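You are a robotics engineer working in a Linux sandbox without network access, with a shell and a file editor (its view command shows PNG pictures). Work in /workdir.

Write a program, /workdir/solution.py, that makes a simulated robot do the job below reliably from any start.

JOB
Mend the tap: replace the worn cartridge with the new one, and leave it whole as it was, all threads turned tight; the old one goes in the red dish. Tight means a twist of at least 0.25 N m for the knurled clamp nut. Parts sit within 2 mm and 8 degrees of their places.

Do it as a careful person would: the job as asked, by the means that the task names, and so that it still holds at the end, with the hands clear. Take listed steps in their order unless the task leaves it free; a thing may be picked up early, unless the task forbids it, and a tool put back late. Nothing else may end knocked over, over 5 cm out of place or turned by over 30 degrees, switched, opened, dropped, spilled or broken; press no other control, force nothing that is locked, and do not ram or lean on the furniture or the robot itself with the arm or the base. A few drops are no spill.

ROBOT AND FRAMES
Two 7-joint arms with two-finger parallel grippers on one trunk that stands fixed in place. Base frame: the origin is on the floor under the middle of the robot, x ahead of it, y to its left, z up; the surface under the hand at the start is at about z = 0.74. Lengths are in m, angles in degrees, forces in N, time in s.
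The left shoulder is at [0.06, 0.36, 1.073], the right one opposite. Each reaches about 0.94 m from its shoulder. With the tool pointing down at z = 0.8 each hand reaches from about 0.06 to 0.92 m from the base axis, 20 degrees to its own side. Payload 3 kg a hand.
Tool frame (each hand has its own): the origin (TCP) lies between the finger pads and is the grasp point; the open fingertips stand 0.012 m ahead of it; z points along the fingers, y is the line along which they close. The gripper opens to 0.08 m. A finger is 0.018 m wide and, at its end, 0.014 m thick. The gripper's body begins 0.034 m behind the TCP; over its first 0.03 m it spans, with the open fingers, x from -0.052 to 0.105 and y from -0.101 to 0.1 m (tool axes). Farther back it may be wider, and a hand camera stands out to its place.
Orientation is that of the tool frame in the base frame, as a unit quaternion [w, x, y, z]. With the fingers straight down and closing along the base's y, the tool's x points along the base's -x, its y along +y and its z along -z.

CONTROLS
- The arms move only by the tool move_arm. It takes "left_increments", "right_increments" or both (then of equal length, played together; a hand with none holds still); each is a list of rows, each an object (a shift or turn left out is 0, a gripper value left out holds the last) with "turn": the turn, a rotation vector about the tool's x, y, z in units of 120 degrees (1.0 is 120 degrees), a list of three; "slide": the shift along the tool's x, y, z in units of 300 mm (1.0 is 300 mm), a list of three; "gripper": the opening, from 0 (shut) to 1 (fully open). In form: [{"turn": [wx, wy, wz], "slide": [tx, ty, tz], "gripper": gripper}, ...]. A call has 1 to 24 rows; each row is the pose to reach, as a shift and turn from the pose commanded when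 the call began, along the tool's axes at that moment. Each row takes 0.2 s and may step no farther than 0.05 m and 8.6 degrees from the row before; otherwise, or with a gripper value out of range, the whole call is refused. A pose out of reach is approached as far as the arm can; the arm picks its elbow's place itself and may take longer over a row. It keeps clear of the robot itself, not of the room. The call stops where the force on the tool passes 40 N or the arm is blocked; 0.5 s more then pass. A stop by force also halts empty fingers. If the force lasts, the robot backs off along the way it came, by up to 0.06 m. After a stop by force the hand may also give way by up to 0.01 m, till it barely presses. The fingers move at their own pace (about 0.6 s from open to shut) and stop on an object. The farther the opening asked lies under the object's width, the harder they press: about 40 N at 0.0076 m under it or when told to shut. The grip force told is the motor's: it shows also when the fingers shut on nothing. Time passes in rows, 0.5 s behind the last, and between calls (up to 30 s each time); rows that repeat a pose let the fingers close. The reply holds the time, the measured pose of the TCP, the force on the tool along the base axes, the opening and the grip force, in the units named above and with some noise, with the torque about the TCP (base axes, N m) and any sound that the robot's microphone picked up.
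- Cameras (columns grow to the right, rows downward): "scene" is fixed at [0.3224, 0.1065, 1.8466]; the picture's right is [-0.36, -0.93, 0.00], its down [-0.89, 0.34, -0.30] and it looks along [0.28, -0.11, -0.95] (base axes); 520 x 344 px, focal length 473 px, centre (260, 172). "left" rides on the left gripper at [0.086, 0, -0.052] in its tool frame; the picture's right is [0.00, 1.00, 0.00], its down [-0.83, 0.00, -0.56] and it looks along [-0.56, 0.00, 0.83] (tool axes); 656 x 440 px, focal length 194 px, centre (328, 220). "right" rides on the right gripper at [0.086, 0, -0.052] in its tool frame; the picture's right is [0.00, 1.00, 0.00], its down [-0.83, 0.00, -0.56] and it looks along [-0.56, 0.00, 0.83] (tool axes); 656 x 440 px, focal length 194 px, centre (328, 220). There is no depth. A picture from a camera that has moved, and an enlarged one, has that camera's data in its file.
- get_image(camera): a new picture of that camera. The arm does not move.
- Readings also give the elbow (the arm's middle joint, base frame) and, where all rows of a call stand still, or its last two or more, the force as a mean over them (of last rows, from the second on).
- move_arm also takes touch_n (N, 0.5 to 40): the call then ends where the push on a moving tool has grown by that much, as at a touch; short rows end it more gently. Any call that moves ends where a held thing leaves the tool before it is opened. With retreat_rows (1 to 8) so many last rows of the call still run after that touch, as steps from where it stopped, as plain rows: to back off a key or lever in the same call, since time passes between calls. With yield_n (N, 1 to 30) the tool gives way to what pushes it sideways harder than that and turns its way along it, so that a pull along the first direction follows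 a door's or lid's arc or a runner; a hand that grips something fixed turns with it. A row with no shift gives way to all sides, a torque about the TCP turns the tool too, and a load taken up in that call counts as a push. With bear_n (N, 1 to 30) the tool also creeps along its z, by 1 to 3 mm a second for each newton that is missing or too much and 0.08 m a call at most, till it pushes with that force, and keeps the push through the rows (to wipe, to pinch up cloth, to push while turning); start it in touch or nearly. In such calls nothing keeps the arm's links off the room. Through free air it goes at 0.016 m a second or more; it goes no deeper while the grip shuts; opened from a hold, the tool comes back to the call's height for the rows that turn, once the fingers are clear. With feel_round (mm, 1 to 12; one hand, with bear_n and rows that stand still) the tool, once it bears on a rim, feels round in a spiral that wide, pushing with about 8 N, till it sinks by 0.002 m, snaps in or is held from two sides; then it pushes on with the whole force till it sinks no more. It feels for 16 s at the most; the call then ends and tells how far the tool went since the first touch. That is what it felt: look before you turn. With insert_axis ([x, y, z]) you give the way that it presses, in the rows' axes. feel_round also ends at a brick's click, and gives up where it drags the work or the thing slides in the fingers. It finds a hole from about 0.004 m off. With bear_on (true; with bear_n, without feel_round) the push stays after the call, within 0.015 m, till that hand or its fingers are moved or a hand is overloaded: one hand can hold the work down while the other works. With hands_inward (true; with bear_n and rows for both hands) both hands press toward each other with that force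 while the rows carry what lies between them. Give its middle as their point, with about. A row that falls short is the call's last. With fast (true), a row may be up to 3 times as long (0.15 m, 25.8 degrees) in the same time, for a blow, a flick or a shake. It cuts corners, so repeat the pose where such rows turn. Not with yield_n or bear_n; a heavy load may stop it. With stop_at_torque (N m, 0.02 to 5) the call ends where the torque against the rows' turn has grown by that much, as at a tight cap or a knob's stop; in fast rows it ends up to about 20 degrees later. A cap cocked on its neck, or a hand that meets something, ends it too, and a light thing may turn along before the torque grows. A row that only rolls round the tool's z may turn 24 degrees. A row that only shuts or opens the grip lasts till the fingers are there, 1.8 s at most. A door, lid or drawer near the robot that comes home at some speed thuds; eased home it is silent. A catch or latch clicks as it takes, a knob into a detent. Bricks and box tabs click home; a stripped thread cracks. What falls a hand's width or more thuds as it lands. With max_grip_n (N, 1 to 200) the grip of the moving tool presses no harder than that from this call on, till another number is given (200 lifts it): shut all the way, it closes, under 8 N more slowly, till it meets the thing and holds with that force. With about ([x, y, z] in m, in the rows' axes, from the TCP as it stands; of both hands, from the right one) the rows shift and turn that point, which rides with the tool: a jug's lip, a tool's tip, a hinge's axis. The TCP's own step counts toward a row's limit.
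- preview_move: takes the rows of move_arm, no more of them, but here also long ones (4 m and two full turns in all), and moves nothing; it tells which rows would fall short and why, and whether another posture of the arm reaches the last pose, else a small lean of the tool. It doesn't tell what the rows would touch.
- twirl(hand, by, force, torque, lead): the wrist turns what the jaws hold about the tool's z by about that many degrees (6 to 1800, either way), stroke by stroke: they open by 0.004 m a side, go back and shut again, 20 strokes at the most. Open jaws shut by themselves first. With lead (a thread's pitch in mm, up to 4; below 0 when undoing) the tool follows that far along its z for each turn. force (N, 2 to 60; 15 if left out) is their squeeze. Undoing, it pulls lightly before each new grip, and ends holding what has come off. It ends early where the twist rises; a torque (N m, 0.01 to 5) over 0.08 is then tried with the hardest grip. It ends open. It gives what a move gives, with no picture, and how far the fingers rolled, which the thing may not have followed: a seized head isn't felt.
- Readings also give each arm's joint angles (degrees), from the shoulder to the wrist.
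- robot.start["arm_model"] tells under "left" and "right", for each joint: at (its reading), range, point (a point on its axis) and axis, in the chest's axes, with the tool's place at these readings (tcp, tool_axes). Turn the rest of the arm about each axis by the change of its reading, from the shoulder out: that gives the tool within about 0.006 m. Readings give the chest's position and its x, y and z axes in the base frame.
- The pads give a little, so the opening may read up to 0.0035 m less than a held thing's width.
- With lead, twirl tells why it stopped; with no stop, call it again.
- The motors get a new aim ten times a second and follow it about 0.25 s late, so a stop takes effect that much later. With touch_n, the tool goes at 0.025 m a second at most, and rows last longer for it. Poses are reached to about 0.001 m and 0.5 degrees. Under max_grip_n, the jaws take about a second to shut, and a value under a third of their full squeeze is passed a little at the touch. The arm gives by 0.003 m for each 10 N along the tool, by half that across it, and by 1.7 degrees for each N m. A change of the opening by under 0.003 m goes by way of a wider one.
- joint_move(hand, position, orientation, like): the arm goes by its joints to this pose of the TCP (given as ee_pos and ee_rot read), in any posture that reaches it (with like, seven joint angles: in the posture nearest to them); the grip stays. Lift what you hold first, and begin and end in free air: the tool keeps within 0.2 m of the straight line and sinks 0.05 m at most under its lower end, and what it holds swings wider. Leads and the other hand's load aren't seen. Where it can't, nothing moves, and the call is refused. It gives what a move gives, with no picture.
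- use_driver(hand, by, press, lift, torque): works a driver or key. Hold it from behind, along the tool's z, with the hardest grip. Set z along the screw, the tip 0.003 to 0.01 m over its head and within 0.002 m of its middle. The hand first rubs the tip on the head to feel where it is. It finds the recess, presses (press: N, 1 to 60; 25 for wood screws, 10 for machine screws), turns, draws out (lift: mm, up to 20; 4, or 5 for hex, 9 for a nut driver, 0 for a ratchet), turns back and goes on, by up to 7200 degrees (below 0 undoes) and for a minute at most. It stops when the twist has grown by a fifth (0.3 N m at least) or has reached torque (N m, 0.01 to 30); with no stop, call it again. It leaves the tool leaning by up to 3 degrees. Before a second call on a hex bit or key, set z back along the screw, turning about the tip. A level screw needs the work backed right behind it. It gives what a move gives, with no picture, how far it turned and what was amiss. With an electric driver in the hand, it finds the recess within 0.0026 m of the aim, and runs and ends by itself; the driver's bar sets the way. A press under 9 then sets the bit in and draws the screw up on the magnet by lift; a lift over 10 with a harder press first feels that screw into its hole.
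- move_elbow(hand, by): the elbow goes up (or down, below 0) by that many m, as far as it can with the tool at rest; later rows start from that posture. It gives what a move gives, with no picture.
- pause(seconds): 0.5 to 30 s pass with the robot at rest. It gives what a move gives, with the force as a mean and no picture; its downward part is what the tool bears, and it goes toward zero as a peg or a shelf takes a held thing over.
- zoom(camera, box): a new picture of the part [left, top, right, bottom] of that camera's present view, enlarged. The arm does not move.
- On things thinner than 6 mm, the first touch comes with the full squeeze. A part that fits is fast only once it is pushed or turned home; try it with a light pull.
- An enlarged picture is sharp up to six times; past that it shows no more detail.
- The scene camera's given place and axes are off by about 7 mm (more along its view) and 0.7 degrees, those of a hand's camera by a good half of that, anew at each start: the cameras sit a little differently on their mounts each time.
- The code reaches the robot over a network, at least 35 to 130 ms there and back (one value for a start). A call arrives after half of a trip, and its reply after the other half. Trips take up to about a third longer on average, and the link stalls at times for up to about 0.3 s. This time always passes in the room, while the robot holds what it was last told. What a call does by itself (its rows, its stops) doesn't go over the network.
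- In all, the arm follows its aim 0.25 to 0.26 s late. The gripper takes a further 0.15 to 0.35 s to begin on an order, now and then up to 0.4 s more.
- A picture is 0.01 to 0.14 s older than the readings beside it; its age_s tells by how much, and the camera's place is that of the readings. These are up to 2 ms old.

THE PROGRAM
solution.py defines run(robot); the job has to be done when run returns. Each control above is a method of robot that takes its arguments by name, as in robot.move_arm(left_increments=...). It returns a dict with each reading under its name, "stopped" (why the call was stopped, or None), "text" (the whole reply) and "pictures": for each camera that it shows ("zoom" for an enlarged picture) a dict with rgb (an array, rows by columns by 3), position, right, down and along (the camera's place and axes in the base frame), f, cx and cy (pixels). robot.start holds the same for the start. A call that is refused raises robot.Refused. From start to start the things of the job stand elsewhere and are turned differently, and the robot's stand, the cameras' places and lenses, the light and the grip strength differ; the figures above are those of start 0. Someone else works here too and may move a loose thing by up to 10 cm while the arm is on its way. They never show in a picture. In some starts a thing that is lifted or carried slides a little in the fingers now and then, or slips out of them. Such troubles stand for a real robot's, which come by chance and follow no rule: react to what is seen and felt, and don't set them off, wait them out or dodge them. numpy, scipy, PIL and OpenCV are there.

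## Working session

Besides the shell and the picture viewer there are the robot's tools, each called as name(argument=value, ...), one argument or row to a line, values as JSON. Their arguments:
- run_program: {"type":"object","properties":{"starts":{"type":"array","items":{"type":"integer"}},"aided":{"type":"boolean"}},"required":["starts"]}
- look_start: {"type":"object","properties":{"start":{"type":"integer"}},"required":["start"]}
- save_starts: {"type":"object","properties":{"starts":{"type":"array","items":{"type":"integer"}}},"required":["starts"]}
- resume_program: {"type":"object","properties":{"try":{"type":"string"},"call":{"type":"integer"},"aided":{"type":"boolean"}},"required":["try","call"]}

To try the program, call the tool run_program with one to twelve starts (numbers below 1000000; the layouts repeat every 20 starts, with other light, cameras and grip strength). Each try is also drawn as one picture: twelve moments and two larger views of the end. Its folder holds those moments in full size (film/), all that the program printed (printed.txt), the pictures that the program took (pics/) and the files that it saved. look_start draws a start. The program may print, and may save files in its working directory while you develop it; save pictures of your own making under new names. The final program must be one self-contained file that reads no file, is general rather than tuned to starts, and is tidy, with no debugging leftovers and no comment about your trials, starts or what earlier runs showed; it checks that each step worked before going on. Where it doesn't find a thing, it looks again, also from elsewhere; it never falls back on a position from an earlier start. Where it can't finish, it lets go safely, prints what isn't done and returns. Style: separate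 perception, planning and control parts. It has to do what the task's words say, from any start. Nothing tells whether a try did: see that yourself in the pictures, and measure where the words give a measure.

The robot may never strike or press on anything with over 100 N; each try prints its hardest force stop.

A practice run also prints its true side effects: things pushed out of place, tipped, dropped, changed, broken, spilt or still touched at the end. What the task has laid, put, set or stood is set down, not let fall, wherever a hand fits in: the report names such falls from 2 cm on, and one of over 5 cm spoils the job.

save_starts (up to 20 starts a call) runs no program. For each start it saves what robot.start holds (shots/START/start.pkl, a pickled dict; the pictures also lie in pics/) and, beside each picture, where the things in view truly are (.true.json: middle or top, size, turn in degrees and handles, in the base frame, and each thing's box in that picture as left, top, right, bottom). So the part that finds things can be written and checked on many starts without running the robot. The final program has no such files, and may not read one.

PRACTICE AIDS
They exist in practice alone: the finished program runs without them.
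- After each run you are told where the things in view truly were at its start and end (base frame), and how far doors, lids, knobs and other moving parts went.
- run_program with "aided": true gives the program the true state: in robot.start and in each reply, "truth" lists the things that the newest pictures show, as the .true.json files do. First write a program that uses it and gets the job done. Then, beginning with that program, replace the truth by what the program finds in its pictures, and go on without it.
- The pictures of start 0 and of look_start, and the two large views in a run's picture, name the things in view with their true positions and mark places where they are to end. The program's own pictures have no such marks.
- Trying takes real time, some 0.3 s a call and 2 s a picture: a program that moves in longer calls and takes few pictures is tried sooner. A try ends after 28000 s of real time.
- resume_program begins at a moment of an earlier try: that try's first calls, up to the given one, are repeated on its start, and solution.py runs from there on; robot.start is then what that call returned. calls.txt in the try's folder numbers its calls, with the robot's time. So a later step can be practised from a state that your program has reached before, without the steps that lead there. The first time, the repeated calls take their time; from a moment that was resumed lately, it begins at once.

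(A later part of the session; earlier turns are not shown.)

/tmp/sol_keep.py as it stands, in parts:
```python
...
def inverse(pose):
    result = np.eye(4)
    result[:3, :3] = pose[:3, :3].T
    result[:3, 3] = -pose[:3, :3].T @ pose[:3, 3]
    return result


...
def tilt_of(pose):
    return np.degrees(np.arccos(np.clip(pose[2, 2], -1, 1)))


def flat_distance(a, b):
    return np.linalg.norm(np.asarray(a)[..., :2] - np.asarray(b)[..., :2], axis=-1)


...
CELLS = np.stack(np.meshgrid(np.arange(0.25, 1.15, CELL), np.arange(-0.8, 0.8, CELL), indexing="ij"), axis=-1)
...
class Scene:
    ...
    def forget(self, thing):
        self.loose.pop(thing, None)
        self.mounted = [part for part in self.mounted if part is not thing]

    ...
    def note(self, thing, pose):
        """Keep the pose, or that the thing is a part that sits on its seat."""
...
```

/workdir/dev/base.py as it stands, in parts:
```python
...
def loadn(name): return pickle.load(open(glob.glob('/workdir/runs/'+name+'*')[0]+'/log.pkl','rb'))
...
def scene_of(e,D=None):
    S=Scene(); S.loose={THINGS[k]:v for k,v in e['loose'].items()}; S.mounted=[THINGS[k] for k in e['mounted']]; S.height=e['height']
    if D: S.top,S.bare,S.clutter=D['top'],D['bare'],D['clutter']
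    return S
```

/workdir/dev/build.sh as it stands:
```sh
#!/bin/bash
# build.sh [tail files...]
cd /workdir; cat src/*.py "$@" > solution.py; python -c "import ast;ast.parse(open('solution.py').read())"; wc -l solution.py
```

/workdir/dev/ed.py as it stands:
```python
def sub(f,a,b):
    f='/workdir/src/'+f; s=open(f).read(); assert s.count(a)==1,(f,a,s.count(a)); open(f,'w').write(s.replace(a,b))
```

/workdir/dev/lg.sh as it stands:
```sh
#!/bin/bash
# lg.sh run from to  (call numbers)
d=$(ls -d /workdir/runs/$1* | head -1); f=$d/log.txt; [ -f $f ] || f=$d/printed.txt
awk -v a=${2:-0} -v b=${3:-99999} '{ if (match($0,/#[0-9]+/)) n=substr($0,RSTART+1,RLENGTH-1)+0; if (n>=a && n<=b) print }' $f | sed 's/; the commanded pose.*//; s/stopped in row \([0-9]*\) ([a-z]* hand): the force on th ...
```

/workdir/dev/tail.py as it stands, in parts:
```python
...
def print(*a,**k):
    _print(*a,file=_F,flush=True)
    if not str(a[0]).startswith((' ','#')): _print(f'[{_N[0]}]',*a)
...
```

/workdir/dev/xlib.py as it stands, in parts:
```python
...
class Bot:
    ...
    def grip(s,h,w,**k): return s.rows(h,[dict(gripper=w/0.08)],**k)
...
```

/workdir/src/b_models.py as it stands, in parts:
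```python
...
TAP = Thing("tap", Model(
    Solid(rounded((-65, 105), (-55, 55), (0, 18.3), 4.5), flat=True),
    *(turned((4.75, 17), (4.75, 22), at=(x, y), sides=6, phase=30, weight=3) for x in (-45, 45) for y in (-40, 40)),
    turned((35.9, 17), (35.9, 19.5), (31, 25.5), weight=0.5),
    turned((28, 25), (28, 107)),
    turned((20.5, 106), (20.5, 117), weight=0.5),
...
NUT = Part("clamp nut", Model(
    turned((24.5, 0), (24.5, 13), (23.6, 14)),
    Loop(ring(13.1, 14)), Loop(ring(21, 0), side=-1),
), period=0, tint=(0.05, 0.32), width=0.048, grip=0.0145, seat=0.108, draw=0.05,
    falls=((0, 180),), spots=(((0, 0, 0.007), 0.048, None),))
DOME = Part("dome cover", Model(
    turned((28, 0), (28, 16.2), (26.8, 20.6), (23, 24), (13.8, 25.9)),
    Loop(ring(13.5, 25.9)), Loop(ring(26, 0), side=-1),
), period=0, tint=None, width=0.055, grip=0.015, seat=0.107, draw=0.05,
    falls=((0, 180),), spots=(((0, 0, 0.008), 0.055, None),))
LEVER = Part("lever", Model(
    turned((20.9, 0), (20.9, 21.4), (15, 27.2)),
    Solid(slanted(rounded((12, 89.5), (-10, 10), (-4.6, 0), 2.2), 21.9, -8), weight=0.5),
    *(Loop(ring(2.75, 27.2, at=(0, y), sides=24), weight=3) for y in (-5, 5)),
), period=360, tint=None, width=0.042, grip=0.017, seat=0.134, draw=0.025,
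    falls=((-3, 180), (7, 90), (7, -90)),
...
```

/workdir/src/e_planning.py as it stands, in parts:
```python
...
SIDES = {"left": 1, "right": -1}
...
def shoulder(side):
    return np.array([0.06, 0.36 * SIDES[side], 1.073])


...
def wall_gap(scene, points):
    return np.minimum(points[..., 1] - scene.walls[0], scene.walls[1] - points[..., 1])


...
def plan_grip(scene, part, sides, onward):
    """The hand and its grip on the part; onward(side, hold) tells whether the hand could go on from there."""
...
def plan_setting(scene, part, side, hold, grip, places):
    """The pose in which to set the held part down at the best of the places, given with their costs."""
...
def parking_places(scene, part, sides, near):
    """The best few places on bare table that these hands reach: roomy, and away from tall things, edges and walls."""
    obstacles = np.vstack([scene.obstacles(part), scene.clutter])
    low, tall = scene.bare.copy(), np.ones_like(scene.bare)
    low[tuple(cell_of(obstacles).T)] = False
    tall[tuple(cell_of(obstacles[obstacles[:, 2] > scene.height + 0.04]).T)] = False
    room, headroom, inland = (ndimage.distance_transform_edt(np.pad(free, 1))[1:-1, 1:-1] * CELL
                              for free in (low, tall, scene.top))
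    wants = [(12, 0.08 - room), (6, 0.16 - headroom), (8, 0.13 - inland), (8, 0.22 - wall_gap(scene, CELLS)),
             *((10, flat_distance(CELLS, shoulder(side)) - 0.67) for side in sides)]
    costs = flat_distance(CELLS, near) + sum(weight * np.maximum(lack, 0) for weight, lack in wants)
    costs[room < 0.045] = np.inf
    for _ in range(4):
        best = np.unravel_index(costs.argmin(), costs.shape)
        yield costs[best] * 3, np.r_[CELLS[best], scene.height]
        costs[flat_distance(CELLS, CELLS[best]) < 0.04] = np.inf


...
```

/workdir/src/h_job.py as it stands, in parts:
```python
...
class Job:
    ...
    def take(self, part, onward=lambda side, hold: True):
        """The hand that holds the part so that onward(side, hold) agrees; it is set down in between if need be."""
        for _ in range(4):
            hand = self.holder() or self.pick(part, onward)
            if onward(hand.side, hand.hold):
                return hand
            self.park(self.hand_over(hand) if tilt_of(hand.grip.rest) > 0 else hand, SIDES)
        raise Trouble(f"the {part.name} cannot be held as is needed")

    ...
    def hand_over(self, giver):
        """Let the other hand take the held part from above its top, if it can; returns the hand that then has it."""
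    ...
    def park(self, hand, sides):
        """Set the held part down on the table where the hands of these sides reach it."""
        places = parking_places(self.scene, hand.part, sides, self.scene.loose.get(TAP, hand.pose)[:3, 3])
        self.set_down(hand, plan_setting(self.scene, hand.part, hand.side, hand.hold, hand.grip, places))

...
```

```bash
cd /workdir/dev; python - <<'EOF'
from ed import sub
sub('e_planning.py','''    wants = [(12, 0.08 - room), (6, 0.16 - headroom), (8, 0.13 - inland), (8, 0.22 - wall_gap(scene, CELLS)),
             *((10, flat_distance(CELLS, shoulder(side)) - 0.67) for side in sides)]
''','''    wants = [(12, 0.08 - room), (6, 0.16 - headroom), (6, 0.13 - inland), (2, 0.25 - inland),
             (8, 0.22 - wall_gap(scene, CELLS)), *((10, flat_distance(CELLS, shoulder(side)) - 0.67) for side in sides)]
''')
EOF
cat > t33.py <<'EOF'
from base import *
for r in [f'040_start{i}' for i in (52,53,54,55,56,57,58,59,47,45,50,60)]:
    D=loadn(r); E=[e for e in D['log'] if e.get('kind')=='fit_again' and e['thing']=='tap'][0]; S=scene_of(E,D)
    d=S.top.sum(axis=0); S.walls=CELLS[0,d>d.max()/2,1][[0,-1]]
    old={}
    for e in D['log']:
        for k in ('lever','dome cover','clamp nut'):
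            if k in e['loose'] and k not in old: old[k]=e['loose'][k][:2,3].round(2)
    out=[]
    for p in (LEVER,DOME,NUT):
        side,g=plan_grip(S,p,SIDES,lambda *a:True); S.forget(p)
        pose=plan_setting(S,p,side,inverse(g.pose),g,parking_places(S,p,[side],S.loose[TAP][:3,3])); S.note(p,pose); out.append(pose[:2,3].round(2))
    print(r,'edge',CELLS[S.top][:,0].min().round(2),'tap',S.loose[TAP][:2,3].round(2),'old',*old.values(),'new',*out)
EOF
python t33.py; cd ..; dev/build.sh dev/tail.py;  awk 'length>120{print FILENAME": "FNR}' src/*.py
```

```text
040_start52 edge 0.33 tap [ 0.5  -0.01] old [ 0.45 -0.32] [ 0.54 -0.37] [ 0.43 -0.22] new [ 0.57 -0.37] [ 0.46 -0.34] [ 0.43 -0.23]
040_start53 edge 0.38 tap [ 0.58 -0.11] old [ 0.5  -0.47] [ 0.65 -0.42] [0.5  0.01] new [ 0.65 -0.42] [ 0.5  -0.47] [0.5  0.01]
040_start54 edge 0.43 tap [0.67 0.08] old [0.71 0.29] [ 0.55 -0.03] [0.73 0.39] new [0.71 0.29] [0.73 0.39] [ 0.55 -0.03]
040_start55 edge 0.43 tap [ 0.72 -0.05] old [ 0.55 -0.01] [ 0.71 -0.35] [ 0.59 -0.43] new [ 0.71 -0.35] [ 0.55 -0.01] [ 0.58 -0.43]
040_start56 edge 0.33 tap [0.55 0.03] old [0.67 0.13] [0.42 0.11] [0.71 0.5 ] new [0.67 0.13] [0.71 0.5 ] [0.73 0.34]
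040_start57 edge 0.43 tap [ 0.64 -0.07] old [ 0.55 -0.2 ] [ 0.65 -0.48] [0.51 0.05] new [ 0.67 -0.48] [ 0.56 -0.45] [0.51 0.05]
040_start58 edge 0.33 tap [ 0.58 -0.03] old [ 0.45 -0.17] [ 0.46 -0.36] [ 0.56 -0.41] new [ 0.58 -0.42] [ 0.45 -0.17] [ 0.48 -0.37]
040_start59 edge 0.33 tap [0.45 0.02] old [0.45 0.45] [0.62 0.05] [0.59 0.46] new [0.62 0.05] [0.54 0.45] [0.72 0.43]
040_start47 edge 0.43 tap [0.56 0.01] old [0.68 0.11] [0.5  0.19] [0.56 0.01] new [0.68 0.11] [0.5  0.19] [0.57 0.15]
040_start45 edge 0.33 tap [ 0.44 -0.02] old [ 0.45 -0.36] [ 0.55 -0.35] [0.58 0.05] new [ 0.58 -0.35] [0.58 0.05] [ 0.63 -0.26]
040_start50 edge 0.48 tap [ 0.72 -0.09] old [ 0.6  -0.46] [ 0.72 -0.46] [ 0.59 -0.01] new [ 0.72 -0.46] [ 0.59 -0.01] [ 0.73 -0.38]
040_start60 edge 0.43 tap [ 0.62 -0.05] old [ 0.55 -0.41] [ 0.68 -0.43] [ 0.52 -0.31] new [ 0.68 -0.43] [ 0.55 -0.41] [ 0.52 -0.3 ]
1817 solution.py
```

```bash
cd /workdir/dev; python - <<'EOF'
from ed import sub
sub('h_job.py','''            if onward(hand.side, hand.hold):
                return hand
            self.park(self.hand_over(hand) if tilt_of(hand.grip.rest) > 0 else hand, SIDES)
''','''            if tilt_of(hand.grip.rest) > 0 and not onward(hand.side, hand.hold):
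                hand = self.hand_over(hand)
            if onward(hand.side, hand.hold):
                return hand
            self.park(hand, SIDES)
''')
sub('h_job.py','''        """The hand that holds the part so that onward(side, hold) agrees; it is set down in between if need be."""''','''        """The hand that holds the part so that onward(side, hold) agrees; it is passed on or set down if need be."""''')
EOF
cd ..; dev/build.sh dev/tail.py;  awk 'length>120{print FILENAME": "FNR}' src/*.py
```

```text
1819 solution.py
```

run_program(
  starts=[61,62,63,64,65,66,67,68,69,70,71,72],
  aided=true,
)

```text
start 61: the program ran to its end; ended at 683 s after 247 calls; force stops 0; side effects: none; picture: runs/043_start61/film.png
truly, at the start (base frame, m): mixer tap middle [0.534, -0.141, 0.798], turned -49.0 degrees; new cartridge middle [0.532, 0.33, 0.777], turned -6.0 degrees; chrome dome cover middle [0.516, -0.121, 0.859], turned -49.0 degrees; tap lever middle [0.538, -0.146, 0.892], turned -49.0 degrees; mixer scrap top [0.5, -0.39, 0.744], turned -62.0 degrees; red dish middle [0.5, -0.39, 0.751], turned -62.0 degrees; tap leaflet middle [0.799, -0.163, 0.873], turned -77.0 degrees
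truly, at the end (base frame, m): mixer tap middle [0.533, -0.141, 0.798], turned -49.0 degrees; new cartridge middle [0.515, -0.12, 0.856], turned -49.0 degrees; chrome dome cover middle [0.516, -0.121, 0.859], turned -92.0 degrees; tap lever middle [0.537, -0.147, 0.892], turned -49.0 degrees; worn cartridge middle [0.5, -0.39, 0.78], turned -140.0 degrees; mixer scrap top [0.5, -0.39, 0.744], turned -62.0 degrees
[176] Trying to fit the dome cover: the dome cover slipped out of the fingers.
[247] The tap is mended.

start 62: the program ran to its end; ended at 1136 s after 397 calls; force stops 0; side effects: none; picture: runs/043_start62/film.png
truly, at the start (base frame, m): mixer tap middle [0.71, -0.006, 0.798], turned -58.0 degrees; new cartridge middle [0.667, 0.37, 0.78], turned -98.0 degrees; chrome dome cover middle [0.696, 0.017, 0.859], turned -58.0 degrees; tap lever middle [0.714, -0.012, 0.892], turned -58.0 degrees; mixer scrap top [0.64, -0.243, 0.744], turned -116.0 degrees; red dish middle [0.64, -0.243, 0.751], turned -116.0 degrees; grey parts tray middle [0.649, 0.276, 0.746], turned -63.0 degrees
truly, at the end (base frame, m): mixer tap middle [0.71, -0.006, 0.798], turned -58.0 degrees; new cartridge middle [0.695, 0.017, 0.856], turned -57.0 degrees; chrome dome cover middle [0.695, 0.018, 0.859], turned -89.0 degrees; tap lever middle [0.713, -0.012, 0.892], turned -59.0 degrees; worn cartridge middle [0.641, -0.243, 0.78], turned -18.0 degrees; mixer scrap top [0.64, -0.243, 0.744], turned -116.0 degrees
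[127] Trying to take the clamp nut off: the nut does not come off its thread.
[156] Trying to take the clamp nut off: the nut does not come off its thread.
[186] Trying to take the clamp nut off: the nut does not come off its thread.
[214] Trying to take the clamp nut off: the nut does not come off its thread.
[244] Trying to take the clamp nut off: the nut does not come off its thread.
[397] The tap is mended.

start 63: the program ran to its end; ended at 605 s after 224 calls; force stops 0; side effects: none; picture: runs/043_start63/film.png
truly, at the start (base frame, m): mixer tap middle [0.604, -0.036, 0.798], turned -130.0 degrees; new cartridge middle [0.566, 0.241, 0.78], turned 132.0 degrees; chrome dome cover middle [0.622, -0.014, 0.859], turned -130.0 degrees; tap lever middle [0.6, -0.041, 0.892], turned -130.0 degrees; mixer scrap top [0.542, -0.284, 0.744], turned -114.0 degrees; red dish middle [0.542, -0.284, 0.751], turned -114.0 degrees; grey parts tray middle [0.578, 0.251, 0.746], turned -65.0 degrees
truly, at the end (base frame, m): mixer tap middle [0.604, -0.036, 0.798], turned -130.0 degrees; new cartridge middle [0.622, -0.015, 0.856], turned 50.0 degrees; chrome dome cover middle [0.622, -0.014, 0.859], turned -141.0 degrees; tap lever middle [0.6, -0.041, 0.892], turned -130.0 degrees; worn cartridge middle [0.542, -0.284, 0.78], turned -120.0 degrees; mixer scrap top [0.542, -0.284, 0.744], turned -114.0 degrees
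[224] The tap is mended.

start 64: the program ran to its end; ended at 797 s after 291 calls; force stops 0; side effects: none; picture: runs/043_start64/film.png
truly, at the start (base frame, m): mixer tap middle [0.574, -0.135, 0.798], turned -108.0 degrees; new cartridge middle [0.649, 0.149, 0.78], turned 89.0 degrees; chrome dome cover middle [0.583, -0.108, 0.859], turned -108.0 degrees; tap lever middle [0.572, -0.141, 0.892], turned -108.0 degrees; mixer scrap top [0.617, -0.324, 0.744], turned -98.0 degrees; red dish middle [0.617, -0.324, 0.751], turned -98.0 degrees
truly, at the end (base frame, m): mixer tap middle [0.574, -0.134, 0.798], turned -108.0 degrees; new cartridge middle [0.582, -0.108, 0.856], turned 71.0 degrees; chrome dome cover middle [0.582, -0.108, 0.859], turned -108.0 degrees; tap lever middle [0.571, -0.141, 0.892], turned -109.0 degrees; worn cartridge middle [0.617, -0.324, 0.78], turned -120.0 degrees; mixer scrap top [0.617, -0.324, 0.744], turned -98.0 degrees
[67] Trying to take the lever off: it did not come to rest where it was to be set down.
[94] Trying to take the lever off: the lever is not where it was.
[124] Trying to take the lever off: it did not come to rest where it was to be set down.
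[291] The tap is mended.

start 65: the program ran to its end; ended at 769 s after 292 calls; force stops 0; side effects: none; picture: runs/043_start65/film.png
truly, at the start (base frame, m): mixer tap middle [0.464, -0.035, 0.798], turned -42.0 degrees; new cartridge middle [0.47, 0.428, 0.777], turned -142.0 degrees; chrome dome cover middle [0.443, -0.017, 0.859], turned -42.0 degrees; tap lever middle [0.469, -0.04, 0.892], turned -42.0 degrees; mixer scrap top [0.484, -0.217, 0.744], turned -94.0 degrees; red dish middle [0.484, -0.217, 0.751], turned -94.0 degrees; grey parts tray middle [0.502, 0.237, 0.746], turned -65.0 degrees
truly, at the end (base frame, m): mixer tap middle [0.463, -0.035, 0.798], turned -42.0 degrees; new cartridge middle [0.443, -0.017, 0.856], turned 139.0 degrees; chrome dome cover middle [0.443, -0.017, 0.859], turned -160.0 degrees; knurled clamp nut middle [0.443, -0.017, 0.855], turned -82.0 degrees; tap lever middle [0.468, -0.04, 0.892], turned -42.0 degrees; worn cartridge middle [0.484, -0.217, 0.78], turned -80.0 degrees; mixer scrap top [0.484, -0.217, 0.744], turned -94.0 degrees
[126] Trying to put the worn cartridge in the red dish: the worn cartridge slipped out of the fingers.
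[218] Trying to fit the dome cover: the dome cover is not where it was.
[292] The tap is mended.

start 66: the program ran to its end; ended at 663 s after 248 calls; force stops 0; side effects: none; picture: runs/043_start66/film.png
truly, at the start (base frame, m): mixer tap middle [0.606, -0.14, 0.798], turned -90.0 degrees; new cartridge middle [0.727, 0.149, 0.78], turned 143.0 degrees; chrome dome cover middle [0.606, -0.112, 0.859], turned -90.0 degrees; tap lever middle [0.606, -0.146, 0.892], turned -90.0 degrees; mixer scrap top [0.729, -0.359, 0.744], turned -97.0 degrees; grey parts tray middle [0.659, 0.109, 0.746], turned -107.0 degrees
truly, at the end (base frame, m): mixer tap middle [0.606, -0.14, 0.798], turned -91.0 degrees; new cartridge middle [0.606, -0.113, 0.856], turned 91.0 degrees; chrome dome cover middle [0.606, -0.112, 0.859], turned -92.0 degrees; tap lever middle [0.606, -0.147, 0.892], turned -90.0 degrees; worn cartridge middle [0.729, -0.36, 0.78], turned -140.0 degrees; mixer scrap top [0.729, -0.359, 0.744], turned -97.0 degrees
[248] The tap is mended.

start 67: the program ran to its end; ended at 590 s after 210 calls; force stops 0; side effects: none; picture: runs/043_start67/film.png
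truly, at the start (base frame, m): mixer tap middle [0.575, -0.013, 0.798], turned -62.0 degrees; new cartridge middle [0.514, 0.362, 0.777], turned -127.0 degrees; chrome dome cover middle [0.562, 0.012, 0.859], turned -62.0 degrees; tap lever middle [0.578, -0.019, 0.892], turned -62.0 degrees; mixer scrap top [0.674, -0.252, 0.744], turned -60.0 degrees; red dish middle [0.674, -0.252, 0.751], turned -60.0 degrees
truly, at the end (base frame, m): mixer tap middle [0.575, -0.013, 0.798], turned -62.0 degrees; new cartridge middle [0.562, 0.012, 0.856], turned -61.0 degrees; chrome dome cover middle [0.562, 0.012, 0.859], turned -50.0 degrees; tap lever middle [0.578, -0.019, 0.892], turned -62.0 degrees; worn cartridge middle [0.675, -0.25, 0.78], turned -120.0 degrees; mixer scrap top [0.674, -0.252, 0.744], turned -60.0 degrees
[210] The tap is mended.

start 68: the program ran to its end; ended at 613 s after 229 calls; force stops 0; side effects: none; picture: runs/043_start68/film.png
truly, at the start (base frame, m): mixer tap middle [0.597, -0.147, 0.798], turned -132.0 degrees; new cartridge middle [0.741, 0.006, 0.777], turned 69.0 degrees; chrome dome cover middle [0.615, -0.127, 0.859], turned -132.0 degrees; tap lever middle [0.592, -0.152, 0.892], turned -132.0 degrees; mixer scrap top [0.575, -0.34, 0.744], turned -81.0 degrees; red dish middle [0.575, -0.34, 0.751], turned -81.0 degrees
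truly, at the end (base frame, m): mixer tap middle [0.597, -0.148, 0.798], turned -133.0 degrees; new cartridge middle [0.616, -0.127, 0.856], turned 47.0 degrees; chrome dome cover middle [0.616, -0.128, 0.859], turned -129.0 degrees; tap lever middle [0.592, -0.152, 0.892], turned -133.0 degrees; worn cartridge middle [0.576, -0.341, 0.78], turned -140.0 degrees; mixer scrap top [0.575, -0.34, 0.744], turned -81.0 degrees
[229] The tap is mended.

start 69: the program ran to its end; ended at 627 s after 230 calls; force stops 0; side effects: none; picture: runs/043_start69/film.png
truly, at the start (base frame, m): mixer tap middle [0.672, -0.099, 0.798], turned -97.0 degrees; new cartridge middle [0.651, 0.265, 0.78], turned -104.0 degrees; chrome dome cover middle [0.675, -0.071, 0.859], turned -97.0 degrees; tap lever middle [0.671, -0.105, 0.892], turned -97.0 degrees; mixer scrap top [0.573, -0.304, 0.744], turned -78.0 degrees; grey parts tray middle [0.636, 0.223, 0.746], turned -94.0 degrees
truly, at the end (base frame, m): mixer tap middle [0.672, -0.099, 0.798], turned -97.0 degrees; new cartridge middle [0.675, -0.072, 0.856], turned -97.0 degrees; chrome dome cover middle [0.676, -0.072, 0.859], turned -90.0 degrees; tap lever middle [0.671, -0.105, 0.892], turned -98.0 degrees; worn cartridge middle [0.573, -0.304, 0.78], turned -120.0 degrees; mixer scrap top [0.573, -0.304, 0.744], turned -78.0 degrees
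[230] The tap is mended.

start 70: the program ran to its end; ended at 601 s after 224 calls; force stops 0; side effects: none; picture: runs/043_start70/film.png
truly, at the start (base frame, m): mixer tap middle [0.705, -0.114, 0.798], turned -113.0 degrees; new cartridge middle [0.656, 0.114, 0.78], turned -119.0 degrees; chrome dome cover middle [0.716, -0.089, 0.859], turned -113.0 degrees; tap lever middle [0.702, -0.12, 0.892], turned -113.0 degrees; mixer scrap top [0.618, -0.316, 0.744], turned -109.0 degrees; grey parts tray middle [0.648, 0.194, 0.746], turned -119.0 degrees; red dish middle [0.618, -0.316, 0.751], turned -109.0 degrees
truly, at the end (base frame, m): mixer tap middle [0.705, -0.114, 0.798], turned -113.0 degrees; new cartridge middle [0.716, -0.089, 0.856], turned -114.0 degrees; chrome dome cover middle [0.715, -0.089, 0.859], turned -103.0 degrees; tap lever middle [0.702, -0.12, 0.892], turned -113.0 degrees; worn cartridge middle [0.616, -0.315, 0.78], turned -140.0 degrees; mixer scrap top [0.618, -0.316, 0.744], turned -109.0 degrees
[224] The tap is mended.

start 71: the program ran to its end; ended at 603 s after 213 calls; force stops 0; side effects: none; picture: runs/043_start71/film.png
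truly, at the start (base frame, m): mixer tap middle [0.605, 0.035, 0.798], turned -141.0 degrees; new cartridge middle [0.482, 0.315, 0.777], turned -162.0 degrees; chrome dome cover middle [0.627, 0.052, 0.859], turned -141.0 degrees; tap lever middle [0.6, 0.031, 0.892], turned -141.0 degrees; mixer scrap top [0.694, -0.194, 0.744], turned -68.0 degrees; red dish middle [0.694, -0.194, 0.751], turned -68.0 degrees; grey parts tray middle [0.655, 0.343, 0.746], turned -71.0 degrees
truly, at the end (base frame, m): mixer tap middle [0.605, 0.035, 0.798], turned -142.0 degrees; new cartridge middle [0.627, 0.052, 0.856], turned 39.0 degrees; chrome dome cover middle [0.627, 0.052, 0.859], turned -153.0 degrees; tap lever middle [0.6, 0.031, 0.892], turned -142.0 degrees; worn cartridge middle [0.693, -0.194, 0.78], turned -120.0 degrees; mixer scrap top [0.694, -0.194, 0.744], turned -68.0 degrees
[213] The tap is mended.

start 72: the program ran to its end; ended at 569 s after 210 calls; force stops 0; side effects: none; picture: runs/043_start72/film.png
truly, at the start (base frame, m): mixer tap middle [0.509, -0.031, 0.798], turned -66.0 degrees; new cartridge middle [0.559, 0.183, 0.78], turned 81.0 degrees; chrome dome cover middle [0.498, -0.006, 0.859], turned -66.0 degrees; tap lever middle [0.512, -0.037, 0.892], turned -66.0 degrees; mixer scrap top [0.575, -0.221, 0.744], turned -84.0 degrees; red dish middle [0.575, -0.221, 0.751], turned -84.0 degrees; grey parts tray middle [0.519, 0.271, 0.746], turned -68.0 degrees
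truly, at the end (base frame, m): mixer tap middle [0.509, -0.031, 0.798], turned -67.0 degrees; new cartridge middle [0.498, -0.005, 0.856], turned 114.0 degrees; chrome dome cover middle [0.498, -0.005, 0.859], turned -67.0 degrees; tap lever middle [0.512, -0.037, 0.892], turned -67.0 degrees; worn cartridge middle [0.576, -0.22, 0.78], turned -100.0 degrees; mixer scrap top [0.575, -0.221, 0.744], turned -84.0 degrees
[210] The tap is mended.
```

```bash
cd /workdir; python dev/sum.py 043 | cut -c1-200; dev/lg.sh 043_start62 85 285 210 | grep -v "joint_move\|>> chest.*strokes: [0-9]*$" | sed "s/\['hand', 'force', 'by', 'lead'\]//" | head -70
```

```text
043_start61 past 13.0 ['800.0', '337.0*'] tap 0.0 g 37.2 {'again': (0.21, 'tap'), 'held': (0.3, 'dome'), 'on_tap': (0.28, 'dome')} 3v 2 feel 1 ['      #175 t=534 r play [] p=[0.6291, -0.3303, 0.963] F
043_start62 past 11.0 ['800.0', '291.0*'] tap 0.0 g 41.8 {'again': (0.33, 'worn'), 'held': (0.32, 'lever'), 'on_tap': (0.3, 'dome')} 3v 6 feel 2 []
043_start63 past 10.0 ['800.0', '283.0*'] tap 0.0 g 33.4 {'again': (0.1, 'tap'), 'held': (0.32, 'dome'), 'on_tap': (0.31, 'dome')} 3v 1 feel 0 []
043_start64 past 16.0 ['624.0', '360.0', '225.0*'] tap 0.0 g 32.1 {'again': (0.01, 'lever'), 'held': (0.36, 'dome'), 'on_tap': (0.3, 'dome')} 3v 2 feel 1 []
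043_start65 past 27.0 ['800.0', '293.0*'] tap 0.0 g 29.5 {'again': (0.0, 'tap'), 'held': (0.31, 'dome'), 'on_tap': (0.35, 'dome')} 3v 3 feel 2 []
043_start66 past 17.0 ['800.0', '286.0*'] tap -1.0 g 23.2 {'again': (0.24, 'tap'), 'held': (0.33, 'dome'), 'on_tap': (0.28, 'dome')} 3v 2 feel 1 []
043_start67 past 16.0 ['800.0', '293.0*'] tap 0.0 g 41.9 {'again': (0.32, 'new'), 'held': (0.26, 'lever'), 'on_tap': (0.31, 'dome')} 3v 0 feel 1 []
043_start68 past 15.0 ['800.0', '311.0*'] tap -1.0 g 23.2 {'again': (0.0, 'tap'), 'held': (0.28, 'dome'), 'on_tap': (0.26, 'dome')} 3v 2 feel 2 []
043_start69 past 15.0 ['800.0', '292.0*'] tap 0.0 g 24.3 {'again': (0.19, 'tap'), 'held': (0.28, 'dome'), 'on_tap': (0.27, 'dome')} 3v 2 feel 2 []
043_start70 past 11.0 ['800.0', '292.0*'] tap 0.0 g 27.8 {'again': (0.21, 'tap'), 'held': (0.32, 'dome'), 'on_tap': (0.29, 'dome')} 3v 2 feel 1 []
043_start71 past 27.0 ['800.0', '301.0*'] tap -1.0 g 34.7 {'again': (0.41, 'new'), 'held': (0.3, 'dome'), 'on_tap': (0.34, 'dome')} 3v 0 feel 2 []
043_start72 past 14.0 ['800.0', '286.0*'] tap -1.0 g 26.5 {'again': (0.33, 'dome'), 'held': (0.31, 'lever'), 'on_tap': (0.32, 'dome')} 3v 0 feel 0 []
 #85 t=168 l play ['touch_n'] p=[0.6956, 0.0163, 0.9159] F=[0.3, -0.3, -1.3] Tz=0.0 w=0.0419 g=36.3 pop 
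#86 t=169 park [] ['left']
 #89 fit_held1 lever s=0.37 p=[0.542 0.1173 0.78 ] yaw=-80.1 tilt=2.3 change [-3.4 0.2 0.7] [-0.4 -2.1 0.1] hold [-3.3 0.1 18.1] err [ 0.6 -2.6 -0.7] tyaw -80.0
 #90 t=177 l play ['touch_n'] p=[0.5387, 0.1236, 0.7678] F=[-0.5, 0.3, -0.5] Tz=0.0 w=0.0419 g=36.4 
 #91 t=179 l play ['touch_n'] p=[0.5395, 0.1225, 0.7577] F=[0.4, 0.1, -0.7] Tz=0.02 w=0.0419 g=36.4 TOUCH7
 #92 t=180 l set_fingers [] p=[0.5401, 0.1217, 0.7577] F=[-0.9, 0.9, 0.0] Tz=-0.03 w=0.0717 g=0.1 
 #94 fit_again1 lever s=0.45 p=[0.5402 0.1225 0.7399] yaw=-79.9 err [ 0.2 0. -1.1] tyaw -80.0
#94 t=182 pick ['dome cover'] []
 #96 fit_again1 tap s=0.49 p=[0.6959 0.017 0.7399] yaw=-58.1 err [0.2 0. 0.4] tyaw -58.0
 #98 t=191 l play ['touch_n'] p=[0.6947, 0.0171, 0.8619] F=[-0.4, 0.1, 0.5] Tz=0.02 w=0.0798 g=0.0 
 #99 t=193 l set_fingers [] p=[0.695, 0.0172, 0.8619] F=[1.2, 1.1, 0.3] Tz=0.0 w=0.055 g=37.7 
 #100 t=196 l play ['touch_n'] p=[0.6947, 0.0158, 0.9115] F=[-0.2, 1.0, 0.4] Tz=0.0 w=0.055 g=38.2 
#101 t=198 park [] ['left']
 #104 fit_held1 dome cover s=0.36 p=[ 0.5512 -0.0995 0.7804] yaw=-79.6 tilt=0.2 change [ 0. 0. -0.4] [-0.1 -0. -0. ] hold [-0.4 -0. 14.6] err [ 0.3 -0.5 0.4] tyaw -79.0
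 #105 t=206 l play ['touch_n'] p=[0.5509, -0.0992, 0.7648] F=[-0.2, 0.2, -0.4] Tz=0.02 w=0.055 g=38.2 
 #106 t=208 l play ['touch_n'] p=[0.5511, -0.1, 0.755] F=[-0.6, -0.7, -0.6] Tz=0.01 w=0.055 g=38.2 TOUCH8
 #107 t=209 l set_fingers [] p=[0.5511, -0.1001, 0.7549] F=[0.0, 0.5, -0.6] Tz=0.0 w=0.0799 g=0.0 
 #109 fit_again1 dome cover s=0.55 p=[ 0.5506 -0.1004 0.7399] yaw=-73.4 err [-0.4 -0.4 0.8] tyaw -80.0
#109 t=211 pick ['clamp nut'] []
 #111 fit_again1 tap s=0.50 p=[0.6954 0.0173 0.7399] yaw=-58.1 err [-0.3 0.4 0.4] tyaw -58.0
 #113 t=220 l play ['touch_n'] p=[0.6965, 0.018, 0.8624] F=[-0.4, -0.7, -0.7] Tz=0.02 w=0.0799 g=0.0 
 #114 t=285 l twirl  p=[0.6958, 0.0175, 0.8661] F=[0.1, 0.5, 0.5] Tz=0.02 w=0.0713 g=0.0 -701.0 [41.8, 46.1, -17.6, 82.4, 15.8, 54.5, 107.3]
 #115 t=363 l twirl  p=[0.695, 0.0173, 0.8698] F=[-0.6, -0.2, -0.4] Tz=0.0 w=0.0716 g=0.1 -599.0 [22.6, 44.6, 7.5, 82.3, -6.6, 54.5, -2.4]
 >> chest axes: [[1.0, 0.0, 0.0], [0.0, 1.0, 0.0], [0.0, 0.0, 1.0]] | fingers rolled: -23.0 | strokes: 2 | stopped: it turns too hard, or the strokes slip, at about 1.25 N m
 #116 t=378 l twirl  p=[0.6953, 0.0173, 0.8698] F=[0.4, 0.3, 0.0] Tz=0.01 w=0.0737 g=0.0 it turns too hard, or the strokes slip, at about 1.25 N m -23.0 [25.4, 44.3, 3.8, 82.4, -3
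 #117 t=379 l set_fingers [] p=[0.6953, 0.0173, 0.8699] F=[0.9, -0.3, 0.4] Tz=-0.01 w=0.0797 g=0.1 
 #120 fit_again1 lever s=0.43 p=[0.5399 0.1227 0.7399] yaw=-80.0 err [-0.2 0.2 -1.1] tyaw -80.0
 #123 fit_again1 dome cover s=0.42 p=[ 0.5507 -0.1002 0.7399] yaw=-65.9 err [-0.3 -0.2 0.8] tyaw -80.0
 #127 fit_again1 tap s=0.45 p=[0.6957 0.0169 0.7399] yaw=-58.0 err [0.1 0. 0.4] tyaw -58.0
Trying to take the clamp nut off: the nut does not come off its thread.
#127 t=401 pick ['clamp nut'] []
 #136 fit_again1 tap s=0.46 p=[0.6956 0.0172 0.7399] yaw=-58.0 err [-0.1 0.3 0.4] tyaw -58.0
 #136 fit_on_tap3 clamp nut s=0.52 p=[0.6958 0.017 0.8547] yaw=-58.0 tilt=0.1 gap [ 0.1 -0.2 6.8] err [-0.2 0. 0.7] tyaw 146.0
 #136 fit_askew3 clamp nut s=0.52 p=[0.6958 0.017 0.8547] yaw=-58.0 tilt=0.1 err [-0.2 0. 0.7] tyaw 146.0
 #138 fit_again1 clamp nut s=0.50 p=[0.6956 0.0172 0.8547] yaw=-54.6 tilt=0.1 err [-0.4 0.2 0.7] tyaw 146.0
 #141 t=434 l play ['touch_n'] p=[0.697, 0.0172, 0.8687] F=[0.8, 0.4, -0.3] Tz=-0.01 w=0.0797 g=0.0 
 #142 t=436 l set_fingers [] p=[0.6954, 0.0172, 0.8684] F=[-3.9, 1.4, 1.3] Tz=-0.02 w=0.0478 g=35.0 
 #143 t=437 l play ['touch_n'] p=[0.6954, 0.0172, 0.8685] F=[-3.4, -0.8, 1.1] Tz=0.01 w=0.0478 g=35.4 TOUCH2
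 #144 t=438 l set_fingers [] p=[0.6969, 0.0178, 0.8686] F=[0.4, 1.1, 0.6] Tz=0.0 w=0.0778 g=0.0 
 >> chest axes: [[1.0, 0.0, 0.0], [0.0, 1.0, 0.0], [0.0, 0.0, 1.0]] | fingers rolled: -30.0 | strokes: 2 | stopped: it turns too hard, or the strokes slip, at about 1.15 N m
 #145 t=453 l twirl  p=[0.6954, 0.0173, 0.8686] F=[-0.1, 0.4, 0.0] Tz=-0.03 w=0.0729 g=0.1 it turns too hard, or the strokes slip, at about 1.15 N m -30.0 [39.9, 45.0, -14.9, 83.4
 #146 t=454 l set_fingers [] p=[0.6954, 0.0172, 0.8686] F=[-0.6, 1.0, -0.2] Tz=0.01 w=0.0799 g=0.0 
 #150 fit_again1 lever s=0.42 p=[0.5402 0.1226 0.7399] yaw=-79.9 err [ 0.1 0.1 -1.1] tyaw -80.0
 #153 fit_again1 dome cover s=0.43 p=[ 0.5505 -0.1001 0.7399] yaw=-65.6 err [-0.5 -0.1 0.8] tyaw -80.0
 #156 fit_again1 tap s=0.44 p=[0.6956 0.0172 0.7399] yaw=-58.0 err [-0. 0.2 0.4] tyaw -58.0
Trying to take the clamp nut off: the nut does not come off its thread.
#156 t=475 pick ['clamp nut'] []
 #165 fit_again1 tap s=0.46 p=[0.6955 0.0169 0.7399] yaw=-58.0 err [-0.2 -0. 0.4] tyaw -58.0
 #165 fit_on_tap3 clamp nut s=0.49 p=[0.6955 0.0171 0.8549] yaw=-58.0 tilt=0.4 gap [-0. 0.1 7. ] err [-0.5 0.1 0.9] tyaw 146.0
 #165 fit_askew3 clamp nut s=0.49 p=[0.6955 0.0171 0.8549] yaw=-58.0 tilt=0.4 err [-0.5 0.1 0.9] tyaw 146.0
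 #168 fit_again1 clamp nut s=0.47 p=[0.6954 0.0171 0.8549] yaw=-61.2 tilt=0.4 err [-0.6 0.2 0.9] tyaw 146.0
 #171 t=512 l play ['touch_n'] p=[0.6955, 0.0178, 0.8701] F=[-0.5, 0.2, -0.9] Tz=-0.01 w=0.0799 g=0.0 
 #172 t=514 l set_fingers [] p=[0.6953, 0.0177, 0.8699] F=[-0.1, -1.0, 0.3] Tz=-0.06 w=0.0473 g=36.0 
 #173 t=514 l play ['touch_n'] p=[0.6952, 0.0178, 0.87] F=[-1.3, 0.2, 0.0] Tz=-0.04 w=0.0473 g=35.6 TOUCH2
 #174 t=516 l set_fingers [] p=[0.6948, 0.0188, 0.8702] F=[0.0, 0.0, 0.5] Tz=-0.02 w=0.0781 g=0.0 
 >> chest axes: [[1.0, 0.0, 0.0], [0.0, 1.0, 0.0], [0.0, 0.0, 1.0]] | fingers rolled: -69.0 | strokes: 4 | stopped: it turns too hard, or the strokes slip, at about 1.22 N m
 #175 t=550 l twirl  p=[0.6956, 0.0185, 0.8711] F=[-0.5, 0.0, 0.7] Tz=-0.01 w=0.072 g=0.1 it turns too hard, or the strokes slip, at about 1.22 N m -69.0 [18.8, 44.3, 12.0, 83.6, 
 #176 t=550 l set_fingers [] p=[0.6956, 0.0185, 0.8711] F=[-1.1, 0.6, -0.2] Tz=-0.02 w=0.0801 g=0.0 
 #179 fit_again1 lever s=0.43 p=[0.54 0.1226 0.7399] yaw=-80.1 err [-0.2 0.1 -1.1] tyaw -80.0
 #182 fit_again1 dome cover s=0.42 p=[ 0.5509 -0.1006 0.7399] yaw=-65.4 err [-0.1 -0.6 0.8] tyaw -80.0
 #186 fit_again1 tap s=0.44 p=[0.6954 0.0172 0.7399] yaw=-58.0 err [-0.2 0.2 0.4] tyaw -58.0
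Trying to take the clamp nut off: the nut does not come off its thread.
#186 t=571 pick ['clamp nut'] []
 #195 fit_again1 tap s=0.46 p=[0.6958 0.0172 0.7399] yaw=-58.0 err [0.2 0.3 0.4] tyaw -58.0
 #195 fit_on_tap3 clamp nut s=0.48 p=[0.6955 0.0172 0.8544] yaw=-58.0 tilt=0.1 gap [-0.3 0. 6.6] err [-0.4 0.2 0.4] tyaw 146.0
 #195 fit_askew3 clamp nut s=0.48 p=[0.6955 0.0172 0.8544] yaw=-58.0 tilt=0.1 err [-0.4 0.2 0.4] tyaw 146.0
 #197 fit_again1 clamp nut s=0.51 p=[0.6952 0.0173 0.8544] yaw=-55.9 tilt=0.1 err [-0.8 0.2 0.4] tyaw 146.0
 #199 t=603 l play ['touch_n'] p=[0.6952, 0.0169, 0.8679] F=[0.1, 0.2, -0.5] Tz=-0.02 w=0.0801 g=0.0 
 #200 t=604 l set_fingers [] p=[0.6952, 0.0169, 0.868] F=[0.1, 0.0, -0.6] Tz=0.0 w=0.048 g=35.8 
 #201 t=606 l play ['touch_n'] p=[0.6952, 0.0169, 0.868] F=[0.5, 0.2, -0.9] Tz=0.04 w=0.048 g=36.2 TOUCH2
```

```bash
cd /workdir; dev/lg.sh 043_start64 52 145 190 | grep -v "joint_move"
```

```text
 #53 fit_around1 new cartridge s=0.40 p=[0.6484 0.1485 0.7438] yaw=88.9 err [-0.6 -0.5 0.1] tyaw 89.0
#53 t=90 pick ['lever'] []
 #55 fit_again1 tap s=0.47 p=[ 0.5828 -0.1086 0.7398] yaw=-108.1 err [0.4 0.7 0.3] tyaw -108.0
 #57 t=101 r play ['touch_n'] p=[0.5825, -0.1081, 0.8904] F=[-0.1, 0.2, 0.2] Tz=-0.05 w=0.0721 g=0.1 
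 #58 t=102 r set_fingers [] p=[0.5826, -0.1081, 0.8905] F=[0.0, -0.3, -0.2] Tz=0.0 w=0.0417 g=28.4 
 #59 t=104 r play ['touch_n'] p=[0.5829, -0.1086, 0.9154] F=[-0.7, 0.8, -1.4] Tz=0.02 w=0.0417 g=27.9 pop 
#60 t=106 park [] ['right']
 #63 fit_held1 lever s=0.38 p=[ 0.6704 -0.4791 0.7802] yaw=-139.6 tilt=0.2 change [ 0. 0. -0.3] [ 0. -0. -0.1] hold [ 0.4 0. 16.3] err [-0.5 -0.2 -0.9] tyaw -140.0
 #64 t=114 r play ['touch_n'] p=[0.6699, -0.4806, 0.7697] F=[1.0, 0.2, 0.5] Tz=0.03 w=0.0417 g=27.1 TOUCH8
 #65 t=115 r play ['touch_n'] p=[0.6699, -0.4806, 0.7696] F=[-0.6, 1.0, 0.7] Tz=0.0 w=0.0417 g=27.0 TOUCH2
 #66 t=117 r play [] p=[0.67, -0.4793, 0.9503] F=[-0.3, 0.1, -0.2] Tz=0.02 w=0.0329 g=0.0 stopped in row 7 (right hand): the held thing left the tool
 #67 t=119 r set_fingers [] p=[0.6701, -0.4792, 0.9492] F=[0.2, 0.4, 0.4] Tz=0.0 w=0.0722 g=0.0 
Trying to take the lever off: it did not come to rest where it was to be set down.
#67 t=119 pick ['lever'] []
 #71 fit_around1 lever s=0.36 p=[ 0.6784 -0.489 0.7398] yaw=-131.7 err [ 1.8 -1.4 -1.2] tyaw -136.0
 #79 fit_around3 lever s=0.34 p=[ 0.6778 -0.4888 0.7398] yaw=-137.3 err [-1.2 1.1 -1.2] tyaw -136.0
 #79 fit_askew3 lever s=0.42 p=[ 0.6781 -0.4886 0.7405] yaw=-135.2 tilt=0.4 err [-0.2 0.4 -0.6] tyaw -136.0
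 #81 fit_again1 lever s=0.49 p=[ 0.6781 -0.4889 0.7405] yaw=-135.3 tilt=0.4 err [-0.2 0.1 -0.6] tyaw -136.0
 #85 fit_again1 lever s=0.01 p=[ 0.6722 -0.4767 0.7405] yaw=-133.0 tilt=0.4 err [-11.2 -70.6 -0.6] tyaw -152.0
 #94 fit_again3 lever s=0.02 p=[ 0.6601 -0.4657 0.7405] yaw=-138.5 tilt=0.4 err [-25.5 -57.3 -0.6] tyaw -152.0
Trying to take the lever off: the lever is not where it was.
#94 t=179 pick ['lever'] []
 #97 fit_around1 lever s=0.40 p=[ 0.6905 -0.4148 0.7398] yaw=-152.1 err [ 0.4 0.3 -1.2] tyaw -152.0
 #106 fit_around3 lever s=0.38 p=[ 0.6904 -0.4148 0.7398] yaw=-150.9 err [ 0.7 -0.3 -1.2] tyaw -152.0
 #106 fit_askew3 lever s=0.38 p=[ 0.6904 -0.4148 0.7398] yaw=-150.9 err [ 0.7 -0.3 -1.2] tyaw -152.0
 #108 fit_again1 lever s=0.50 p=[ 0.6908 -0.415 0.7398] yaw=-152.1 err [ 0.7 0. -1.2] tyaw -152.0
 #110 fit_again1 lever s=0.45 p=[ 0.691 -0.4148 0.7398] yaw=-152.0 err [ 1. 0.2 -1.2] tyaw -152.0
 #112 t=225 r play ['touch_n'] p=[0.6909, -0.4147, 0.7568] F=[0.5, 0.6, -0.5] Tz=-0.03 w=0.0722 g=0.1 
 #113 t=226 r set_fingers [] p=[0.6909, -0.4148, 0.7569] F=[-0.4, -0.9, 0.7] Tz=-0.03 w=0.0416 g=27.5 
 #114 t=229 r play ['touch_n'] p=[0.6912, -0.4146, 0.777] F=[0.1, -1.1, -1.1] Tz=-0.04 w=0.0416 g=27.3 
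#115 t=231 park [] ['right']
 #118 fit_held1 lever s=0.39 p=[ 0.6715 -0.48 0.778 ] yaw=-143.3 tilt=2.0 change [-1.6 0. 1.4] [-0.2 -2.2 3.5] hold [-1.7 0. 18.3] err [ 3.6 -1.3 -2. ] tyaw -146.0 ttilt 1
 #119 t=238 r play ['touch_n'] p=[0.6695, -0.4803, 0.7695] F=[-0.5, -0.2, -1.2] Tz=0.01 w=0.0412 g=26.9 
 #120 t=240 r play ['touch_n'] p=[0.6687, -0.4809, 0.7643] F=[0.9, 0.5, 0.6] Tz=0.01 w=0.0413 g=26.6 TOUCH5
 #124 fit_again1 red dish s=0.61 p=[ 0.6172 -0.3244 0.7398] yaw=81.8 err [ 0.2 -0.4 -0.4] tyaw -98.0
Trying to take the lever off: it did not come to rest where it was to be set down.
#124 t=246 park [] ['right']
 #127 fit_held1 lever s=0.37 p=[ 0.6699 -0.4812 0.7716] yaw=-60.8 tilt=0.7 change [0. 0.3 7.2] [-0.8 0. 0.6] hold [-1.7 0.3 25.5] err [ 1.7 3. -2.8] tyaw -63.0
 #128 t=254 r play ['touch_n'] p=[0.6698, -0.48, 0.776] F=[0.4, 0.1, -0.4] Tz=-0.02 w=0.0413 g=26.5 
 #129 t=256 r play ['touch_n'] p=[0.6702, -0.4808, 0.7643] F=[0.1, -0.3, 0.0] Tz=0.01 w=0.0413 g=26.3 TOUCH9
 #130 t=257 r set_fingers [] p=[0.6702, -0.4807, 0.7643] F=[0.2, -0.5, -0.4] Tz=0.03 w=0.0724 g=0.1 
 #132 fit_again1 lever s=0.52 p=[ 0.6701 -0.4824 0.7398] yaw=-61.5 err [ 0.4 0.7 -1.2] tyaw -62.0
#132 t=260 pick ['dome cover'] []
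 #134 fit_again1 tap s=0.49 p=[ 0.5823 -0.1081 0.7398] yaw=-108.3 err [-0.2 1.3 0.3] tyaw -108.0
 #136 t=269 r play ['touch_n'] p=[0.5841, -0.1089, 0.8618] F=[0.5, 0.5, 0.2] Tz=-0.02 w=0.08 g=0.0 
 #137 t=271 r set_fingers [] p=[0.5832, -0.1081, 0.8619] F=[-2.6, 0.5, -0.2] Tz=0.03 w=0.0554 g=29.8 
 #138 t=274 r play ['touch_n'] p=[0.583, -0.1088, 0.9125] F=[-0.2, 0.3, -0.7] Tz=0.04 w=0.0549 g=28.6 
#139 t=276 park [] ['right']
 #142 fit_held1 dome cover s=0.37 p=[ 0.7103 -0.2011 0.7795] yaw=-119.7 tilt=0.3 change [0.6 0.1 0.4] [-0. 0.3 -0.1] hold [ 0.4 0.1 15.4] err [ 0.4 -0.1 0.4] tyaw -126.0
 #143 t=283 r play ['touch_n'] p=[0.7102, -0.2001, 0.7654] F=[-0.5, -0.8, 0.3] Tz=0.02 w=0.0549 g=28.7 
 #144 t=285 r play ['touch_n'] p=[0.7109, -0.1999, 0.7558] F=[0.5, 0.3, -1.0] Tz=0.0 w=0.0549 g=28.9 TOUCH7
 #145 t=287 r set_fingers [] p=[0.711, -0.1999, 0.7557] F=[-0.6, 0.1, -0.6] Tz=-0.01 w=0.0801 g=0.1 
```

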